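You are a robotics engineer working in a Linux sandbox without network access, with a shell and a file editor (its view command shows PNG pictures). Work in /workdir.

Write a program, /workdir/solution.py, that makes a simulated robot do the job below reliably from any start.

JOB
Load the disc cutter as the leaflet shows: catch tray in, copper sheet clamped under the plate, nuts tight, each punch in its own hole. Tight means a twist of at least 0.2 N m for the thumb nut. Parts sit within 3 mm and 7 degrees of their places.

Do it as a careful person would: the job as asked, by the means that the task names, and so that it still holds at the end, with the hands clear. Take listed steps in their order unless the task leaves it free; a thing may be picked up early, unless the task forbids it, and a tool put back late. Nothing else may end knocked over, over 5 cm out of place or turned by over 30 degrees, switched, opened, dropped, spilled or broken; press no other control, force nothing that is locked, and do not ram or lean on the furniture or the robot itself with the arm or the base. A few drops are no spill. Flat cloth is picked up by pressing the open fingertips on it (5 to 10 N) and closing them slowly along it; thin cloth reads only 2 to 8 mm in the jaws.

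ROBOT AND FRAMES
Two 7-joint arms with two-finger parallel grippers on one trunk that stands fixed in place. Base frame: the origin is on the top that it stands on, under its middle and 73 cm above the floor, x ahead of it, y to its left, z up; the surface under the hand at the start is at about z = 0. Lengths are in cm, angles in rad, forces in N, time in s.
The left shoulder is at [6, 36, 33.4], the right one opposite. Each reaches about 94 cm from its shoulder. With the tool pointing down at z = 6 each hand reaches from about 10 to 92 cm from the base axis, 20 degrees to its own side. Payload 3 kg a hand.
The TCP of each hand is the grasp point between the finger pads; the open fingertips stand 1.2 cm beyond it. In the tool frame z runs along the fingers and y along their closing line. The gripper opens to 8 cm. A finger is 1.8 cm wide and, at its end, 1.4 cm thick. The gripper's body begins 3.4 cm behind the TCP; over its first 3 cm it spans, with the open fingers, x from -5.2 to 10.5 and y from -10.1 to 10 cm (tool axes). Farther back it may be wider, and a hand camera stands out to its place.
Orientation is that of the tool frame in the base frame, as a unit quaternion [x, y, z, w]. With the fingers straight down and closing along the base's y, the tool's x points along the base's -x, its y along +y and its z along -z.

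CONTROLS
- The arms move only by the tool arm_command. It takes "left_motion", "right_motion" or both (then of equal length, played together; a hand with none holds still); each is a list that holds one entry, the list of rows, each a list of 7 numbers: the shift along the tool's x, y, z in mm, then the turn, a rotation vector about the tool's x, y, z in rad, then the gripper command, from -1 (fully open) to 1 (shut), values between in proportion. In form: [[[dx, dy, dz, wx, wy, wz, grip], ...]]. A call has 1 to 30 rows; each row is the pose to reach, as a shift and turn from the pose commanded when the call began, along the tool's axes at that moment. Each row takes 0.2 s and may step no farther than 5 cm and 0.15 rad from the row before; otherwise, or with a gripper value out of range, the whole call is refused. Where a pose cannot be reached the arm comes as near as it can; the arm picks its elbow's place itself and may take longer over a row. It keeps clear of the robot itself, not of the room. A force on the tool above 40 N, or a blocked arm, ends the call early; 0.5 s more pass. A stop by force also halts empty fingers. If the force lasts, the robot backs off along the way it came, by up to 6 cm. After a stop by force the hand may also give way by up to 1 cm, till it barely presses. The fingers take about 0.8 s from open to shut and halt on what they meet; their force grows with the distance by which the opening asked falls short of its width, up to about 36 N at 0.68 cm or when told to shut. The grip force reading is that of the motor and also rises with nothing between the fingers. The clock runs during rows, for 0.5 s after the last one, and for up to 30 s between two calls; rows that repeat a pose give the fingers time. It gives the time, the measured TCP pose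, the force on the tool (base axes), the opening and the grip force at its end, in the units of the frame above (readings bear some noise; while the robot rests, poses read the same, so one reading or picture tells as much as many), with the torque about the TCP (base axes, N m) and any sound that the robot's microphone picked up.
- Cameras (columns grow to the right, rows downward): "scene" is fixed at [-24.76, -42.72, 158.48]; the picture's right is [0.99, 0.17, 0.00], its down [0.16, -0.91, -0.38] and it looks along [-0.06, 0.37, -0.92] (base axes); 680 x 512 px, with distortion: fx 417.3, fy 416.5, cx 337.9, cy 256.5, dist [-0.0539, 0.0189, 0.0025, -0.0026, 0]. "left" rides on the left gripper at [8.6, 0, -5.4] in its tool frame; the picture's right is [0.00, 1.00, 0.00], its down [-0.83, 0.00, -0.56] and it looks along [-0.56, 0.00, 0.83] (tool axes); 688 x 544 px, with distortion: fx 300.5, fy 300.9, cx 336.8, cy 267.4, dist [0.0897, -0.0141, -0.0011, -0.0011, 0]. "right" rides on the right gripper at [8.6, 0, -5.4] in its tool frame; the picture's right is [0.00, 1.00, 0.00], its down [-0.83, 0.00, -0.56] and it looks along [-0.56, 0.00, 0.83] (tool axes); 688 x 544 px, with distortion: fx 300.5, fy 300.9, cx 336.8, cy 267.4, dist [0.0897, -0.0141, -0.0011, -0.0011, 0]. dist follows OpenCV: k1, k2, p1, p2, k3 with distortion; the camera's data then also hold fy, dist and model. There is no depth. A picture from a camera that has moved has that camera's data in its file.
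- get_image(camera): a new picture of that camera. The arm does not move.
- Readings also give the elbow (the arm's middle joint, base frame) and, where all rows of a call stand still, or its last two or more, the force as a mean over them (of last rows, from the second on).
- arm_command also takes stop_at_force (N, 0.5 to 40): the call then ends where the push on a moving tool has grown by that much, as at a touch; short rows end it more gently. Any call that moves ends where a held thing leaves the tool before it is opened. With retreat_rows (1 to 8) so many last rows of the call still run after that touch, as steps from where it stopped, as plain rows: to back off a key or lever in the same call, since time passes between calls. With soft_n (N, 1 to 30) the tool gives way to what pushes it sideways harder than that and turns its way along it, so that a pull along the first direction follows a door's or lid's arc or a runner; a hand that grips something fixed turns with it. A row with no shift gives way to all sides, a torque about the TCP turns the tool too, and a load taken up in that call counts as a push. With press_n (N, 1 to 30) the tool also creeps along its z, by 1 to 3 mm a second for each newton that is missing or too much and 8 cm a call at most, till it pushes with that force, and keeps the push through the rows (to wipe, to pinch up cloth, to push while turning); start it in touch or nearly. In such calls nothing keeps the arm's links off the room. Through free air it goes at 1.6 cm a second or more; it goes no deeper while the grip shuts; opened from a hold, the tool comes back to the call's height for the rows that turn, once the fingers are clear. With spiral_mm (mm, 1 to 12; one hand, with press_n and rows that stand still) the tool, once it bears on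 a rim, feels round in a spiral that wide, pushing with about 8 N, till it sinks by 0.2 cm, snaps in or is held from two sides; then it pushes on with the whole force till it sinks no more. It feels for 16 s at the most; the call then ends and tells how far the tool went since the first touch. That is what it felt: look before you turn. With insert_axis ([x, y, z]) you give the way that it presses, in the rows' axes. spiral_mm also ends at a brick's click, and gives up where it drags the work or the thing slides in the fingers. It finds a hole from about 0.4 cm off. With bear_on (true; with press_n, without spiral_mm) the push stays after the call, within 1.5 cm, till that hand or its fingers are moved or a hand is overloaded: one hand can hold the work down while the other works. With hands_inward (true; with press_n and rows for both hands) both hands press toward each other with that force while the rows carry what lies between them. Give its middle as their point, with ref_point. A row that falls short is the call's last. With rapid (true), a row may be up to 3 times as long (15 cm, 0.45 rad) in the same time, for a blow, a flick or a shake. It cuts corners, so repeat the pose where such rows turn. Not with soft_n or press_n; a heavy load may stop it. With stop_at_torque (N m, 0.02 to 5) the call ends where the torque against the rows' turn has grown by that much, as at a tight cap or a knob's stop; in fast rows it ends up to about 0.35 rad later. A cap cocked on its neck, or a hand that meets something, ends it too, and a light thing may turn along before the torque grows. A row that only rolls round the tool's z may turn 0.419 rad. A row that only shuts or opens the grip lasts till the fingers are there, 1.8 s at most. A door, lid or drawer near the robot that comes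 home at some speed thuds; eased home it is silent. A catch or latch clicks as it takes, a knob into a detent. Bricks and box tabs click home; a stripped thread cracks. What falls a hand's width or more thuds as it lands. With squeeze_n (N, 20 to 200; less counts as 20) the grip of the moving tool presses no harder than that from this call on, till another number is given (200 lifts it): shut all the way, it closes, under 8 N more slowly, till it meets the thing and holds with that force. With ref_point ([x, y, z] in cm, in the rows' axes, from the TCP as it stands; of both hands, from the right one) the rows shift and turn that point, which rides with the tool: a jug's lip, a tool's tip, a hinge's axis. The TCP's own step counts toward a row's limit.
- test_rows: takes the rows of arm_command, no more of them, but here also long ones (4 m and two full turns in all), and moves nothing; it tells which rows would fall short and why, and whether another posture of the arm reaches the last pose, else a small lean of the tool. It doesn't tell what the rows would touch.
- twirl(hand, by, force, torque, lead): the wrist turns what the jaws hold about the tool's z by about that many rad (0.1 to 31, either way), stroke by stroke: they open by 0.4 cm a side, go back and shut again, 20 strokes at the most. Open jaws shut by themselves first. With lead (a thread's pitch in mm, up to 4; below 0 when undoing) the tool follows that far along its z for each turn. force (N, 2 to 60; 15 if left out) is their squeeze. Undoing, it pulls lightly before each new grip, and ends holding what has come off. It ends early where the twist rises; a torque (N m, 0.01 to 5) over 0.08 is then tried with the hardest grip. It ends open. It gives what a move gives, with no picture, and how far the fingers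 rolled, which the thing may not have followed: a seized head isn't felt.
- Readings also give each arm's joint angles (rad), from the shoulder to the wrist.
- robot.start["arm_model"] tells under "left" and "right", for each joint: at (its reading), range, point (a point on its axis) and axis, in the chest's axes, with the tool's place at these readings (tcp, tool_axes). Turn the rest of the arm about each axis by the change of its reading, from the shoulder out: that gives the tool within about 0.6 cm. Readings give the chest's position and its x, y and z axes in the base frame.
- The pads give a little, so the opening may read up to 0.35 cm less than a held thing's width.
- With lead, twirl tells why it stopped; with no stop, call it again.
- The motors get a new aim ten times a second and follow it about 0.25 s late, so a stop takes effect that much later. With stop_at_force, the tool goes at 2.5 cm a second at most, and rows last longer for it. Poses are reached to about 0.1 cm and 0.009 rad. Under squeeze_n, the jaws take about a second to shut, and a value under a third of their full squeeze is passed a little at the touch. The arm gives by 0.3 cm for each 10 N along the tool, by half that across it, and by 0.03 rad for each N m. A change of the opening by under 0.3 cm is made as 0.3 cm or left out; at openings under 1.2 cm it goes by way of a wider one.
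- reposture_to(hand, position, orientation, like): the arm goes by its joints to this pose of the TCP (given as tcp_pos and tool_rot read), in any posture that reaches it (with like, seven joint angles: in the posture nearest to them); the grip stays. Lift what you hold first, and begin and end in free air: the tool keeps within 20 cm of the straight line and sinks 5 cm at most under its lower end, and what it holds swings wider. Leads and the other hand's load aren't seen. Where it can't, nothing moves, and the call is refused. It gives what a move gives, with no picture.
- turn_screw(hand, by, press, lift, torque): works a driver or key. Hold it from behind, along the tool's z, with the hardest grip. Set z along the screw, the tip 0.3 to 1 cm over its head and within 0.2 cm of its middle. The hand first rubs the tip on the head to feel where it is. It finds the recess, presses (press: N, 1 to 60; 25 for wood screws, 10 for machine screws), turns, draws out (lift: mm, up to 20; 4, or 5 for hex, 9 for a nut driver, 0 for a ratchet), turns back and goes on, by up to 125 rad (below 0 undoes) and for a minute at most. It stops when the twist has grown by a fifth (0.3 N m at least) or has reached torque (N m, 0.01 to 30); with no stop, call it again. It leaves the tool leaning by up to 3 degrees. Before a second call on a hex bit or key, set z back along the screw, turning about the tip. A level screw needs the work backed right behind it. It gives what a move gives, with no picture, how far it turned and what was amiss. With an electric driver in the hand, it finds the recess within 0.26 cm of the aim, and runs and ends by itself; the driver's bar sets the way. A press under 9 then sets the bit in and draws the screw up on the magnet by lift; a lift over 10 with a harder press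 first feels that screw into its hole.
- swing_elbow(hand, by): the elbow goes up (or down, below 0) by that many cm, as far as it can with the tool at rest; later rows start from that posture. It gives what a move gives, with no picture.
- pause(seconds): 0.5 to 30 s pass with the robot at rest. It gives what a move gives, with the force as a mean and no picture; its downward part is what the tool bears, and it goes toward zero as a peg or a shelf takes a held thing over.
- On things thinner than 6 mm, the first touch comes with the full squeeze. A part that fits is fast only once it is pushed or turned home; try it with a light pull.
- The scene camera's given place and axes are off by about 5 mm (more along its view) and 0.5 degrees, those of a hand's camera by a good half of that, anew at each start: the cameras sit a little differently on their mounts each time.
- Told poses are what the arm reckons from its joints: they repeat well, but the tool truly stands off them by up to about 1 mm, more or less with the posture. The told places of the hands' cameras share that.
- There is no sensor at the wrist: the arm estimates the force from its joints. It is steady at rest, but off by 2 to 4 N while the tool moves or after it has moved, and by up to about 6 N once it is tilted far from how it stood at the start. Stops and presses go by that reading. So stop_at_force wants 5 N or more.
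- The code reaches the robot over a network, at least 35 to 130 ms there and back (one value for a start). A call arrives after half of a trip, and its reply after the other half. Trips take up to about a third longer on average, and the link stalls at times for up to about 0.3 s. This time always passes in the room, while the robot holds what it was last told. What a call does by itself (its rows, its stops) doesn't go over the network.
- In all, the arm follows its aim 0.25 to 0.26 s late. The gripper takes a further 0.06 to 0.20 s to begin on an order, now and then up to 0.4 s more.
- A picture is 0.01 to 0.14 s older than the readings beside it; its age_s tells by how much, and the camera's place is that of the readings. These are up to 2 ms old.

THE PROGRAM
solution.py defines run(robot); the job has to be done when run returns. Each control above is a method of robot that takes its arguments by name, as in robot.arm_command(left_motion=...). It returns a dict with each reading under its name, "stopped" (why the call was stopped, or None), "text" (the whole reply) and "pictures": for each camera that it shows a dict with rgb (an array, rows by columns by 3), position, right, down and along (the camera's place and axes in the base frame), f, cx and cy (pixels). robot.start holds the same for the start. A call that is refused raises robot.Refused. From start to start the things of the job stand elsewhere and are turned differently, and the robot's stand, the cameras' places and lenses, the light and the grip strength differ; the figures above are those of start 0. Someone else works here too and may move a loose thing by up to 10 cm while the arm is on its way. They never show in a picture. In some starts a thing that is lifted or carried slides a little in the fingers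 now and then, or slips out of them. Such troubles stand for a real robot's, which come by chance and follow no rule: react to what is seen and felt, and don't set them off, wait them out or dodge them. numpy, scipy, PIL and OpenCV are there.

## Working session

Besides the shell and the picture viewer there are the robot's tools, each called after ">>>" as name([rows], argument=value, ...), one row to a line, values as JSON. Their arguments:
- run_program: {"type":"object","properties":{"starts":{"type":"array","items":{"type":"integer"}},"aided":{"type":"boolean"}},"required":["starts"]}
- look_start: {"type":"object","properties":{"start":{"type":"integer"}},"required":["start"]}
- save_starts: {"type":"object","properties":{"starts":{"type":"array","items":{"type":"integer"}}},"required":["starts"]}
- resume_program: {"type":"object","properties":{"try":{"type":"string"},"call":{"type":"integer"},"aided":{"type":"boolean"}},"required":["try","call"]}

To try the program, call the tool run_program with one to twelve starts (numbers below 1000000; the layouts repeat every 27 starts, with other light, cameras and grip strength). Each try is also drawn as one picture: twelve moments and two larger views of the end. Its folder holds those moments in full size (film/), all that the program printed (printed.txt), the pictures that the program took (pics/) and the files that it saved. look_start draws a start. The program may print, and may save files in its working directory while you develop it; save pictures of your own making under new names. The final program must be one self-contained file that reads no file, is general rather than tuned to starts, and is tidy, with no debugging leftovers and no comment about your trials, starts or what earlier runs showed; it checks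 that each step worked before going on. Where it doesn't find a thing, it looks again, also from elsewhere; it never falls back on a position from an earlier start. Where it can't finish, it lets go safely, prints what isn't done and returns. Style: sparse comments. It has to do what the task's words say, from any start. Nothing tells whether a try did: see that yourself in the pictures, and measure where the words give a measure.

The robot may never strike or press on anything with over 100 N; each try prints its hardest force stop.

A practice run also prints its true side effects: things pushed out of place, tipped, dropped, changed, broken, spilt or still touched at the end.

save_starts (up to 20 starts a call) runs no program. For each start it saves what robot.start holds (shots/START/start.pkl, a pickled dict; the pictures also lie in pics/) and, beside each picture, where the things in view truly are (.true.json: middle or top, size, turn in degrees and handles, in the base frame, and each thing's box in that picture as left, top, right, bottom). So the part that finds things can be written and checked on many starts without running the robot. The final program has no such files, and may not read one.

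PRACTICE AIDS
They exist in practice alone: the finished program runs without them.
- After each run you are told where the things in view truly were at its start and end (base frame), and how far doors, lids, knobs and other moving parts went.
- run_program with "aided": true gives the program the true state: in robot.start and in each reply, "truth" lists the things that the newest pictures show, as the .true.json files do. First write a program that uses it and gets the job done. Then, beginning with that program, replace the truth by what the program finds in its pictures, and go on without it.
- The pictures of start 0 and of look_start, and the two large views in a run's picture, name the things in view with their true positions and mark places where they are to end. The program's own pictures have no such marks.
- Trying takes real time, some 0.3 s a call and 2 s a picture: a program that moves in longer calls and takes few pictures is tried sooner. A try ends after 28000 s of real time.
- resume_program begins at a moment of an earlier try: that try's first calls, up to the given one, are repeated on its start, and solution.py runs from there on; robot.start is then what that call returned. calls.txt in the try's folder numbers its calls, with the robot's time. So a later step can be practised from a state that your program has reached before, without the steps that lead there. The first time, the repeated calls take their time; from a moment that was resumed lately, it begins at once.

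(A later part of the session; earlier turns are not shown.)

View /workdir/v.png

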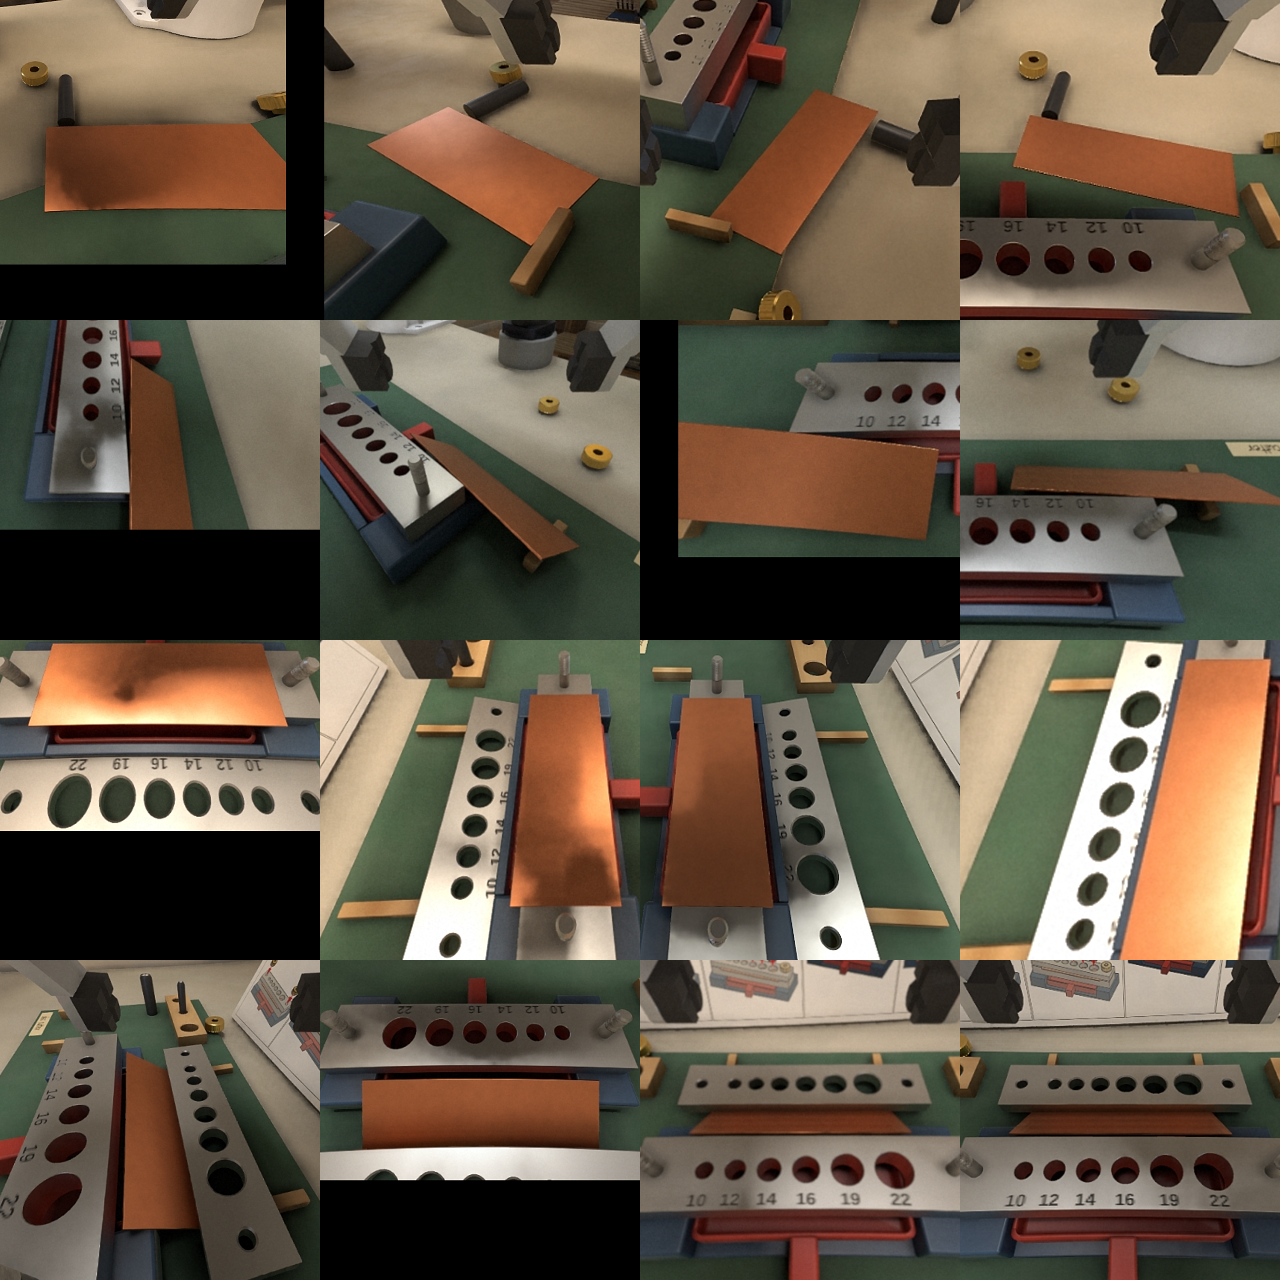

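```bash
cd /workdir; wc -l src/*.py; cat src/a_head.py
```

```text
   179 src/a_head.py
    92 src/b_arm.py
    98 src/c_view.py
   206 src/d_fit.py
   408 src/e_find.py
   110 src/f_drive.py
   145 src/g_plan.py
   409 src/h_moves.py
   485 src/i_job.py
  2132 total
"""Loads a disc cutter: catch tray, copper sheet, guide plate, two thumb nuts and six punches.

Lengths are in cm. Every part is found with the hand cameras, and each grasp is chosen with a
model of the arms and of what stands on the bench.
"""
import copy
import functools
import itertools
import math

import cv2
import numpy as np
from scipy import ndimage
from scipy.optimize import linear_sum_assignment
from scipy.sparse.csgraph import dijkstra
from scipy.spatial.transform import Rotation

HANDS = ('left', 'right')
X, Y, Z = np.eye(3)
NOTHING = np.zeros((0, 3))

# The cutter's frame: origin on the bench under the base, x toward the back stop, y toward the small holes.
BOARD_TOP, SLOT_FLOOR, DIE_TOP, STUD_TOP = 0.9, 1.2, 5.1, 8.0
SHEET_TOP, PLATE_TOP = 5.2, 6.4
STUD_Y = 8.6
HOLE_Y = {1.0: 5.9, 1.2: 4.1, 1.4: 2.1, 1.6: -0.1, 1.9: -2.55, 2.2: -5.3}
PUNCH_LENGTH, NUT_RADIUS, NUT_HEIGHT = 5.2, 1.3, 1.5
TAB_X, WALL, TRAY_RUN, NUT_DROP = -4.85, 0.3, 6.3, 0.8
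FINGERTIP, HOVER = 1.2, 7.0


class Trouble(Exception):
    """A step did not come off; the caller may look again and retry."""


# ---------------------------------------------------------------- geometry

def turn(axis, degrees):
    return cv2.Rodrigues(np.asarray(axis, float) * math.radians(degrees))[0]


def unit(v):
    return np.asarray(v, float) / np.maximum(np.linalg.norm(v, axis=-1, keepdims=True), 1e-9)


def ramp(value, zero, one):
    return np.clip((value - zero) / (one - zero), 0, 1)


def pose(position=(0, 0, 0), axes=None):
    T = np.eye(4)
    T[:3, 3] = position
    if axes is not None:
        T[:3, :3] = axes
    return T


def twisted(x):
    """The pose for a shift and a rotation vector."""
    return pose(x[:3], cv2.Rodrigues(np.array(x[3:6], float))[0])


def apply(T, points):
    return np.asarray(points, float) @ T[:3, :3].T + T[:3, 3]


def inverse(T):
    return pose(-T[:3, :3].T @ T[:3, 3], T[:3, :3].T)


def moved(T, shift):
    return pose(T[:3, 3] + shift, T[:3, :3])


def rotvec(R):
    return Rotation.from_matrix(R).as_rotvec()


def heading(T):
    return math.degrees(math.atan2(T[1, 0], T[0, 0]))


def tilt_of(T):
    return math.degrees(math.acos(np.clip(T[2, 2], -1, 1)))


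def upright(T):
    return pose(T[:3, 3], turn(Z, heading(T)))


def swing_onto(a, b):
    """The shortest turn that takes direction a to direction b."""
    hinge = np.cross(unit(a), unit(b))
    return turn(unit(hinge) if hinge.any() else X, math.degrees(math.acos(np.clip(unit(a) @ unit(b), -1, 1))))


def tool_axes(yaw, lean=0.0):
    """Fingers down with the camera facing along yaw; a positive lean lifts the camera's side."""
    return turn(Z, yaw) @ turn(Y, lean) @ np.diag([-1.0, 1.0, -1.0])


def box_surface(low, high, step):
    ticks = [np.linspace(a, b, max(2, math.ceil((b - a) / step) + 1)) for a, b in zip(low, high)]
    grid = np.stack(np.meshgrid(*ticks, indexing='ij'), -1).reshape(-1, 3)
    return grid[(np.isclose(grid, low) | np.isclose(grid, high)).any(1)]


class Solid:
    """A box, or a cylinder along z, given by its bounds in a frame."""

    def __init__(self, T, low, high, round_=False):
        low, high = np.array(low, float), np.array(high, float)
        self.T, self.half, self.round = T @ pose((low + high) / 2), (high - low) / 2, round_

    def placed(self, T):
        return Solid(T @ self.T, -self.half, self.half, self.round)

    def grown(self, margin):
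        return Solid(self.T, -self.half - margin, self.half + margin, self.round)

    def distance(self, points):
        local = np.abs((points - self.T[:3, 3]) @ self.T[:3, :3])
        if self.round:
            d = np.stack([np.hypot(local[..., 0], local[..., 1]) - self.half[0], local[..., 2] - self.half[2]], -1)
        else:
            d = local - self.half
        return np.linalg.norm(np.maximum(d, 0), axis=-1) + np.minimum(d.max(-1), 0)

    def surface(self, step=0.7):
        points = box_surface(-self.half, self.half, step)
        if self.round:
            radius = np.maximum(np.hypot(points[:, 0], points[:, 1]), self.half[0])
            points[:, :2] *= (self.half[0] / radius)[:, None]
        return apply(self.T, points)


def block(x0, x1, y0, y1, z0, z1):
    return Solid(pose(), (x0, y0, z0), (x1, y1, z1))


def rod(T, radius, z0, z1):
    return Solid(T, (-radius, -radius, z0), (radius, radius, z1), True)


def hidden(points, eye, solids):
    """Which of the points (n, 3) the solids hide from the eye."""
    if not len(solids):
        return np.zeros(len(points), bool)
    frames = np.array([solid.T for solid in solids])
    half = np.array([solid.half * ([0.92, 0.92, 1] if solid.round else 1) for solid in solids])[:, None] - 0.03
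    start = (points - frames[:, None, :3, 3]) @ frames[:, :3, :3]
    way = (eye - points) @ frames[:, :3, :3] + 1e-9
    enter, leave = (-np.sign(way) * half - start) / way, (np.sign(way) * half - start) / way
    near = np.maximum(np.maximum(enter[..., 0], enter[..., 1]), enter[..., 2])
    far = np.minimum(np.minimum(leave[..., 0], leave[..., 1]), leave[..., 2])
    return ((near < far) & (far > 0) & (near < 1)).any(0)


def gap(points, solids, radii=0.0, most=7.0):
    """Least distance from each set of points (..., n, 3), taken as spheres, to the solids, up to most."""
    flat, radii = points.reshape(-1, 3), np.broadcast_to(radii, points.shape[:-1]).ravel()
    least, far = np.full(len(flat), float(most)), most + radii.max(initial=0)
    x, y, z = np.ascontiguousarray(flat.T)
    for solid in solids:
        (cx, cy, cz), (ex, ey, ez) = solid.T[:3, 3], np.abs(solid.T[:3, :3]) @ solid.half + far
        near = np.flatnonzero((z < cz + ez) & (np.abs(x - cx) < ex) & (np.abs(y - cy) < ey))
        if len(near):
            least[near] = np.minimum(least[near], solid.distance(flat[near]) - radii[near])
    return least.reshape(points.shape[:-1]).min(-1, initial=most)


def carried(frames, points):
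    """The points as they lie in each of several frames."""
    return points @ frames[..., :3, :3].swapaxes(-1, -2) + frames[..., None, :3, 3]


def apart(A, B):
    """The distance and the angle in degrees between two poses."""
    return np.linalg.norm(A[:3, 3] - B[:3, 3]), math.degrees(np.linalg.norm(rotvec(A[:3, :3].T @ B[:3, :3])))
```

```bash
cd /workdir; cat src/i_job.py
```

```text
# ---------------------------------------------------------------- the job

OVERVIEWS = (((37, -2, 33), 0, 20), ((30, 8, 36), 0, 15), ((40, -18, 36), 20, 15))
SURVEY = (((2, 26, 30), 0, 20), ((14, 25, 30), 0, 8), ((-6, 9, 30), 180, 12), ((-8, -6, 26), 90, 5),
          ((3, 0, 15), 0, 0), ((0, 1, 15), 90, 0), ((-3, 0, 15), 180, 0))
SEARCH = (((0, 12, 22), 0, 5), ((20, 30, 32), -30, 0), ((-14, 0, 24), 135, 5), ((4, 30, 24), 150, 10), ((6, 2, 22), 45, 10))
THREAD_PITCH, STROKE = 0.125, 2.4
SNUG, ENOUGH, TIGHT = 0.08, 0.22, 0.3


def entry_of(part):
    """How far above its seat a part may first touch the cutter."""
    return {TRAY: 2.0, SHEET: STUD_TOP - DIE_TOP, PLATE: STUD_TOP - SHEET_TOP, NUT: NUT_DROP}.get(part.shape, PLATE_TOP - SHEET_TOP)


class Job:
    def __init__(self, robot):
        self.link = Link(robot)
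        self.left, self.right = arms = [Arm(self.link, name) for name in HANDS]
        self.left.other, self.right.other = self.right, self.left
        self.bench = Bench(trunk_of(arms))
        self.chooser = Chooser(self.bench, arms[::-1])
        self.arm = self.right
        self.held = self.grip = self.taken = self.origin = self.inspector = None

    # ---- moving and looking

    def planner(self, arm):
        return Planner(arm, arm.other, arm.other.joints, self.bench, [self.held])

    def park(self, arm):
        """Take the arm out of the way; at a pinch it is left to the robot to keep clear of itself."""
        planner = self.planner(arm)
        if np.abs(arm.joints - REST).max() > 0.05 and not planner.travel(REST):
            planner.other, planner.trunk = [], []
            if not planner.travel(REST):
                raise Trouble(f'the {arm.name} arm found no way back')

    def go(self, arm, posture):
        self.park(arm.other)
        self.arm = arm
        return self.planner(arm).travel(posture)

    def view_from(self, tools, *arms):
        """A list with the view from the first of these tool poses that an arm gets to, or an empty one."""
        for arm in arms or (self.arm, self.arm.other):
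            for posture in Planner(arm, arm.other, REST, self.bench).lookouts(tools)[:3]:
                if self.go(arm, posture):
                    arm.jaws(8)
                    return [arm.look()]
        return []

    def tour(self, stations):
        views = []
        for arm in (self.arm, self.arm.other):
            for (x, y, z), yaw, lean in stations:
                tools = [self.bench.board @ pose((x + dx, arm.side * (y - dy), z + dz), tool_axes(-arm.side * yaw, lean))
                         for dx, dy, dz in ((0, 0, 0), (0, 0, 3), (3, 3, 3), (-4, 3, 3), (6, 6, 3), (10, 6, 3))]
                views += self.view_from(tools, arm)
        return views

    def close_views(self, part):
        """Views of a part from two sides; those of a lying punch face its ends."""
        along = math.degrees(math.atan2(part.T[1, 2], part.T[0, 2])) if tilt_of(part.T) > 10 else 0
        views = []
        for direction in (0, 180) if part.size and tilt_of(part.T) > 45 else (45, 135):
            views += self.view_from([pose(part.middle, tool_axes(along + direction + off, lean)) @ pose(-back * Z)
                                     for off in (0, 30, -30, 60, -60, 180) for lean in (-12, 8) for back in (10, 14)])
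        return views

    def first_look(self):
        for arm in (self.left, self.right):
            arm.move(moved(arm.tool, max(1, 37 - arm.tool[2, 3]) * Z), pace=3)
        views = []
        for place, yaw, lean in OVERVIEWS:
            views += self.view_from([pose(place, tool_axes(yaw, lean))], self.right)
            if views and self.bench.find_board(views):
                return views
        raise Trouble('the work board was not found')

    def survey(self):
        """Find everything that is not in its seat."""
        bench, self.inspector = self.bench, None
        views = (self.first_look() if bench.board is None else []) + self.tour(SURVEY)
        if not bench.find_cutter(views):
            views += self.tour(SEARCH)
            if not bench.find_cutter(views):
                raise Trouble('the cutter was not found')
        for lens in (self.left.lens, self.right.lens):
            if not lens.mount.any():
                fit(CUTTER, bench.cutter.T, [view for view in views if view.lens is lens], LEVEL, (12, 8, 5, 3, 2, 2), lens=lens)
        bench.track_cutter(views, LEVEL)
        bench.board = fit(BOARD, bench.board, views, LEVEL, (5, 3))
        bench.find_surroundings(views)
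        near = nearest_views(views, bench.cutter.middle)
        for part in bench.parts:
            if part.T is not None and not part.done and not (part.tried and bench.take_as_seated(part, near)):
                part.T = None
        if bench.plate.done and not bench.sheet.done:
            bench.plate.done = bench.plate.tried = False
            bench.sheet.T, bench.sheet.score = bench.seats(bench.sheet)[0], 1.0
        bench.find_parts(views)
        if any(part.T is None for part in bench.parts):
            views += self.tour(SEARCH)
            bench.find_parts(views)
        doubtful = [part for part in bench.parts if part.T is not None and not part.done
                    and (part.score < 0.5 or tilt_of(part.T) > (1 if part.size or part.shape is NUT else 20))]
        for part in doubtful:
            views += self.close_views(part)
        for part in doubtful:
            part.T = None
        if doubtful:
            bench.find_parts(views)
        if bench.sheet.home is None:
            bench.sheet.home = bench.sheet.T

    # ---- taking and putting

    def hold(self, T):
        """Note the pose that the held part has now."""
        self.held.T = T
        self.grip.tool = inverse(T) @ self.arm.tool
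        self.arm.load = apply(inverse(self.grip.tool), self.held.shape.points[::2])

    def grasp(self, arm, part, grip):
        """Note that the jaws have shut on the part, which draws it square between them."""
        gripped = inverse(arm.tool) @ part.T @ grip.tool
        squared = pose(gripped[:3, 3] * [1, 0, 1], swing_onto(gripped[:3, 1], Y) @ gripped[:3, :3])
        self.arm, self.held, self.grip = arm, part, grip
        self.hold(arm.tool @ squared @ inverse(grip.tool))
        self.taken = grip.tool

    def reach_for(self, arm, part, grip, end):
        """Bring the open jaws around the part."""
        bench, hover = self.bench, end.T @ grip.approach @ pose(-HOVER * Z)
        if not (self.go(arm, end.posture) and arm.reaches(end.T @ grip.approach)):
            self.chooser.barred.append((arm, hover))
            return False
        arm.jaws(grip.opening)
        part.T, views = end.T, []
        for _ in range(2):
            views.append(arm.look())
            if not bench.track(part, views):
                raise Trouble(f'the {part.name} is not where it was')
            if len(views) == 1 and apart(part.T, end.T)[0] > 0.8:
                return False
            tool = part.T @ grip.approach
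            tool = moved(tool, max(0.15 - gap(apply(tool, finger_points(grip.opening)), bench.supports()), 0) * Z)
            if apart(tool, arm.tool)[0] > 0.07 and not arm.ease(*[tool @ pose(-4 * Z), tool][len(views) - 1:]):
                self.chooser.barred.append((arm, hover))
                raise Trouble(f'the fingers did not get around the {part.name}')
        return True

    def take(self, move):
        arm, part, grip = move.arm, move.part, copy.copy(move.grip)
        if not self.reach_for(arm, part, grip, move.pick):
            return False
        arm.jaws(0, squeeze_n=grip.squeeze)
        if part.size == grip.width:
            same = min(self.bench.punches, key=lambda punch: abs(punch.size - 0.04 - arm.width))
            if arm.width > 0.7 and not same.done:
                part.T, same.T = same.T, part.T
                part, grip.width = same, same.size
        if abs(arm.width - grip.width + 0.05) > 0.25:
            raise Trouble(f'the jaws did not shut properly on the {part.name}')
        grip.askew |= part.shape is PLATE and tilt_of(part.T) > 3
        self.origin, part.tried = part.T, False
        self.grasp(arm, part, grip)
        way = [T @ self.grip.tool for T in self.chooser.way_out(part, part.T)]
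        if not arm.ease(way[0], way[-1], force=18) and apart(arm.tool, way[-1])[0] > 2:
            raise Trouble(f'the {part.name} did not come free')
        return True

    def sight(self, final):
        """Measure how the part sits in the fingers, and where the cutter is."""
        arm, part, bench = self.arm, self.held, self.bench
        view = arm.look()
        if arm.width < self.grip.width - 0.5:
            raise Trouble(f'the {part.name} is no longer in the fingers')
        self.hold(arm.tool @ inverse(self.grip.tool))
        others = bench.screens(part)
        if not self.grip.askew and agreement(part.shape, part.T, [view], others)[1] > 20:
            score, T = fit_in_jaws(part.shape, arm.tool @ inverse(self.taken), part.T, view, others)
            if score > 0.2:
                self.hold(T)
        if final and not bench.track_cutter([view]):
            raise Trouble('the cutter is not where it was')
        return view

    def hand_over(self):
        """Pass a part that was taken lying or upside down to the other hand, which takes it by its top."""
        giver, taker, part = self.arm, self.arm.other, self.held
        self.sight(False)
        relay = relay_for(part, self.grip)
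        postures = relay and self.chooser.meeting(giver, part, self.grip, relay)
        if not (postures and self.go(giver, postures[0]) and self.planner(taker).travel(postures[1])):
            raise Trouble('the hands could not be brought together')
        taker.jaws(relay.opening)
        views = [self.sight(False), taker.look()]
        score, T = best_fit(part.shape, [part.T], views, (0.4, 0.4, 0.4, 4, 4, 4), finger_solids(giver.tool, giver.width))
        if score > 0.35:
            self.hold(T)
        hover = part.T @ relay.tool @ pose(-HOVER * Z)
        there = taker.ease(hover) and taker.ease(part.T @ relay.tool, pace=0.3)
        if there:
            taker.jaws(0, squeeze_n=relay.squeeze)
        if not there or abs(taker.width - relay.width + 0.03) > 0.17:
            taker.jaws(relay.opening)
            taker.ease(hover, force=12)
            raise Trouble(f'the {part.name} could not be passed on')
        self.grasp(taker, part, relay)
        giver.load = NOTHING
        giver.jaws(relay.width + 1.2)
        giver.ease(giver.tool @ pose(-HOVER * Z), force=12)

    def lower(self, goal, final):
        """Bring the part down from just above the goal; True if it got there."""
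        arm, part = self.arm, self.held
        tool = goal @ self.grip.tool

        def short():
            return arm.tool[2, 3] - tool[2, 3]

        if final and part is self.bench.tray:
            front, _, home = (T @ self.grip.tool for T in run_in(part, goal, final)[-3:])
            if arm.ease(front, pace=0.15) and (arm.ease(home, pace=0.25) or apart(arm.tool, home)[0] < 0.4):
                return True
            arm.ease(front, force=12)
            return False
        if part is self.bench.sheet:
            return arm.ease(moved(tool, -0.02 * Z), pace=0.12, force=7)
        if not final:
            arm.ease(moved(tool, -1.2 * Z), pace=0.12, force=7)
            return True
        for force in (7, 10, 14):
            if arm.ease(moved(tool, -0.9 * Z), pace=0.12, force=force):
                return False
            if short() < 0.35:
                break
            if short() > entry_of(part) - 0.3:
                arm.wait(3, press_n=10, spiral_mm=3, insert_axis=(-arm.tool[2, :3]).tolist())
                break
        return short() < 0.45

    def put(self, end, goals, final):
        """Set the held part down at the end that was planned, or at another goal if it has slid."""
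        arm, part, bench = self.arm, self.held, self.bench
        entry = (entry_of(part) if final else 0.6) + 0.6
        planned, failures = self.grip.tool, 0
        self.sight(False)
        for _ in range(10):
            if end is None or not all(np.less(apart(planned, self.grip.tool), (0.3, 5))):
                goals = self.chooser.seats(part) if final else goals
                end, planned = self.chooser.place_end(arm, part, self.grip, goals, final, bench.parts), self.grip.tool
                if end is None:
                    break
            if not self.go(arm, end.posture):
                self.chooser.barred.append((arm, run_in(part, end.T, final)[0] @ planned))
                end = None
                continue
            frame = inverse(bench.cutter.T)
            for look in range(4):
                self.sight(final)
                goal = bench.cutter.T @ frame @ end.T
                above = run_in(part, goal, final)[0] @ pose((entry - HOVER) * Z) @ self.grip.tool
                correction = apart(arm.tool, above)
                steady = all(np.less(apart(planned, self.grip.tool), (0.3, 5)))
                if not steady or not arm.ease(above) or look and correction[0] < 0.2 and correction[1] < 1.5:
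                    break
            end.T = goal
            if steady and apart(arm.tool, above)[0] < 0.2 and self.lower(goal, final):
                return self.release()
            arm.ease(run_in(part, goal, final)[0] @ planned, force=15)
            failures += steady
            if failures == 3:
                break
        raise Trouble(f'the {part.name} could not be set down where it should go')

    def release(self):
        arm, part = self.arm, self.held
        part.T = arm.tool @ inverse(self.grip.tool)
        self.held, arm.load = None, NOTHING
        arm.jaws(min(self.grip.width + 1.0, 8))
        arm.ease(arm.tool @ pose(-HOVER * Z), force=12)

    def inspect(self, *arms):
        """A view of the whole cutter from its front."""
        bench = self.bench
        tools = [bench.cutter.T @ pose((x, y, z), tool_axes(yaw, 0))
                 for yaw in (0, 25, -25, 180) for x, y, z in ((2, 0, 16), (2, -4, 16), (5, -6, 18))]
        views = self.view_from(tools, *arms)
        if not views or not bench.track_cutter(views):
            raise Trouble('the cutter could not be checked')
        self.inspector = self.arm
        return views

    def confirm(self, part):
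        """Check that the part is in its seat, and that those beside it have not been shifted."""
        bench, views = self.bench, self.inspect()
        if not bench.take_as_seated(part, views):
            raise Trouble(f'the {part.name} is not properly in its place')
        for other in [bench.sheet] if part is bench.plate else bench.punches if part.size else []:
            if other.done and other is not part and not bench.check_seat(other, views):
                other.done = False
                raise Trouble(f'the {other.name} has shifted')

    def carry_out(self, move):
        if move.final and move.part.shape in (TRAY, SHEET, PLATE) and self.inspector is not move.arm:
            # These parts hide the cutter while they are held, and each arm reckons places a little differently.
            place = inverse(self.bench.cutter.T) @ move.place.T
            self.inspect(move.arm, move.arm.other)
            move.place.T = self.bench.cutter.T @ place
        if not self.take(move):
            return
        part = self.held
        part.tried = move.final
        if move.grip.relay:
            self.hand_over()
        self.put(move.place if part is move.part or not move.final else None, move.goals, move.final)
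        if move.final:
            return self.confirm(part)
        part.T = self.bench.levelled(part, part.T)
        if not self.bench.track(part, [self.arm.look()]):
            raise Trouble(f'the {part.name} did not stay where it was put')

    def drag(self, part):
        """Draw a part that can't be taken where it lies a little aside, if there is a way to."""
        end, arm = min(self.chooser.drag_ends(part), key=lambda choice: choice[0].cost, default=(None, None))
        if end and self.go(arm, end.posture):
            _, near, touch, _, drawn, _ = end.T
            arm.jaws(0)
            if arm.ease(near) and not arm.ease(moved(touch, -2 * Z), pace=0.2, force=6):
                arm.move(moved(arm.tool, drawn[:3, 3] - touch[:3, 3]), pace=0.25,
                         press_n=14 if part.shape is PLATE else 8, insert_axis=(-arm.tool[2, :3]).tolist())
            arm.ease(moved(arm.tool, HOVER * Z), force=20)

    # ---- the nuts

    def wind_up(self, by, height):
        """Roll the open hand back, so that a stroke stays in the middle of the wrist's range and the elbow keeps its place."""
        arm = self.arm
        back, sink = arm.chain.middle[6] - by / 2 - arm.joints[6], arm.tool[2, 3] - height
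        arm.roll([(sink * share, back * share, arm.opening) for share in np.linspace(0, 1, 12)])

    def spin(self, way):
        """Run the nut between the open fingers so far down its free thread."""
        arm, angle = self.arm, math.tau * way / THREAD_PITCH
        count = math.ceil(angle / STROKE)
        by, sink, shares = angle / count, way / count, [*np.linspace(0, 1, 7), 1]
        self.wind_up(by, arm.tool[2, 3])
        for _ in range(count):
            arm.roll([(sink * share, by * share, 0) for share in shares]
                     + [(sink, by * share, arm.opening) for share in shares[::-1]], squeeze_n=20)

    def twirl(self, by, torque, height):
        """One stroke on the nut between the open fingers; True if it took the torque."""
        self.wind_up(by, height)
        reply = self.link.call('twirl', hand=self.arm.name, by=by, torque=torque, force=15 if torque == SNUG else 40,
                               lead=math.copysign(10 * THREAD_PITCH, by))
        return 'twist' in (reply['stopped'] or '')

    def rise_of(self, nut):
        """Look how high a nut stands over the plate."""
        bench, views = self.bench, [self.arm.look()]
        if not (bench.track_cutter(views) and bench.check_seat(nut, views)):
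            nut.done, nut.twist = False, 0
            raise Trouble('a nut is not on its stud')
        return max(nut.T[2, 3] - bench.seats(nut)[0][2, 3], 0)

    def screw(self, nut, torque):
        """Turn a nut down its stud till it takes this torque or the fingers slip. One that is only snug is eased again."""
        bench, grip = self.bench, Grip(pose(1.7 * Z, tool_axes(0)), 2 * NUT_RADIUS, play=1.2)
        ends = [(self.chooser.pick_end(arm, nut, grip, bench.parts), arm) for arm in (self.right, self.left)]
        end, arm = min((e for e in ends if e[0]), key=lambda e: e[0].cost + (e[1] is self.left), default=(None, None))
        if end is None or not self.go(arm, end.posture):
            raise Trouble('no hand gets to a nut on its stud')
        arm.jaws(grip.opening)
        way = max(self.rise_of(nut) - 0.1, 0.01)
        seat = min(bench.seats(nut), key=lambda T: apart(T, nut.T)[0]) @ grip.tool
        if not arm.ease(pose(seat[:3, 3] + way * Z, end.T[:3, :3] @ grip.tool[:3, :3])):
            raise Trouble('the fingers did not get around a nut')
        self.spin(way)
        arm.wait(squeeze_n=200)
        twirl = functools.partial(self.twirl, height=seat[2, 3])
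        felt = any(twirl(STROKE, torque) for _ in range(6))
        if torque < TIGHT:
            twirl(-3, TIGHT)
        elif not felt:
            # A weak grip slips first: ease the nut, feel it take the least that will do, then turn till the grip slips again.
            twirl(-1.2, TIGHT)
            felt = any(twirl(STROKE, ENOUGH) for _ in range(4))
            twirl(STROKE, TIGHT)
        arm.ease(arm.tool @ pose(-HOVER * Z), force=12)
        if self.rise_of(nut) > 0.25:
            raise Trouble('a nut did not screw down')
        nut.twist, nut.felt = torque, felt

    def tighten(self):
        """Both nuts go down before either is tight, or the plate would tip up about the sheet's end."""
        one, two = self.bench.nuts
        for nut, torque in ((two, SNUG), (one, TIGHT), (two, TIGHT)):
            if nut.twist < torque:
                self.screw(nut, torque)

    # ---- the whole

    def step(self):
        """Do the next thing that is needed; False when all is done."""
        bench = self.bench
        for stage in ([bench.tray], [bench.sheet], [bench.plate], bench.nuts, bench.punches):
            waiting = [part for part in stage if not part.done]
            if waiting:
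                known = sorted((part for part in waiting if part.T is not None), key=lambda part: part.failures // 3)
                moves = (self.chooser.next_move(part) for part in known)
                move = next((move for move in moves if move), None)
                if move is None:
                    if known and not self.chooser.barred:
                        self.drag(known[0])
                    self.chooser.barred.clear()
                    raise Trouble(f'the {waiting[0].name} ' + ('cannot be taken' if known else 'was not found'))
                try:
                    self.carry_out(move)
                except Trouble:
                    move.part.failures += 1
                    if move.part.failures > 1:
                        self.chooser.barred.append((move.arm, move.pick.T @ move.grip.approach @ pose(-HOVER * Z)))
                    raise
                return True
            if stage is bench.nuts and any(nut.twist < TIGHT for nut in stage):
                self.tighten()
                return True
        return False

    def clear_hands(self):
        """Put down what is held, open the jaws and rise."""
        arm, part = self.arm, self.held
        if part and arm.width > self.grip.width - 0.5:
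            try:
                part.tried = False
                arm.ease(moved(arm.tool, 2 * Z), force=15)
                spots = self.chooser.spots(part, lying=bool(part.size) and abs(self.grip.tool[2, 2]) < 0.6)
                self.put(None, spots + [(self.bench.levelled(part, self.origin), 1)], False)
            except Trouble:
                if arm.width > self.grip.width - 0.5:
                    arm.ease(moved(arm.tool, (1.4 - arm.tool[2, 3]) * Z), pace=0.2, force=6)
        self.held, arm.load = None, NOTHING
        if arm.opening == 0:
            arm.jaws(min(arm.width + 1.2, 8))
        if arm.tool[2, 3] < 14:
            back = arm.tool @ pose(-4 * Z)
            arm.ease(back, moved(back, max(14 - back[2, 3], 1) * Z), force=12)

    def undone(self):
        names = [part.name for part in self.bench.parts if not part.done]
        loose = any(nut.twist < TIGHT or not nut.felt for nut in self.bench.nuts)
        return [f'{name} not in place' for name in names] + ['nuts not felt to be tight'] * loose

    def work(self):
        troubles, known = [], False
        for _ in range(90):
            try:
                if not known:
                    self.clear_hands()
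                    self.survey()
                    known = True
                if not self.step():
                    break
            except Trouble as trouble:
                print(f'Trouble: {trouble}.')
                troubles, known = troubles + [str(trouble)], False
                if len(troubles) > 16 or troubles.count(troubles[-1]) > 4:
                    break


def run(robot):
    job = Job(robot)
    job.work()
    try:
        job.clear_hands()
        job.park(job.arm)
    except Trouble as trouble:
        print(f'While leaving: {trouble}.')
    print('Not done: ' + ', '.join(job.undone()) + '.' if job.undone() else 'The disc cutter is loaded.')
```

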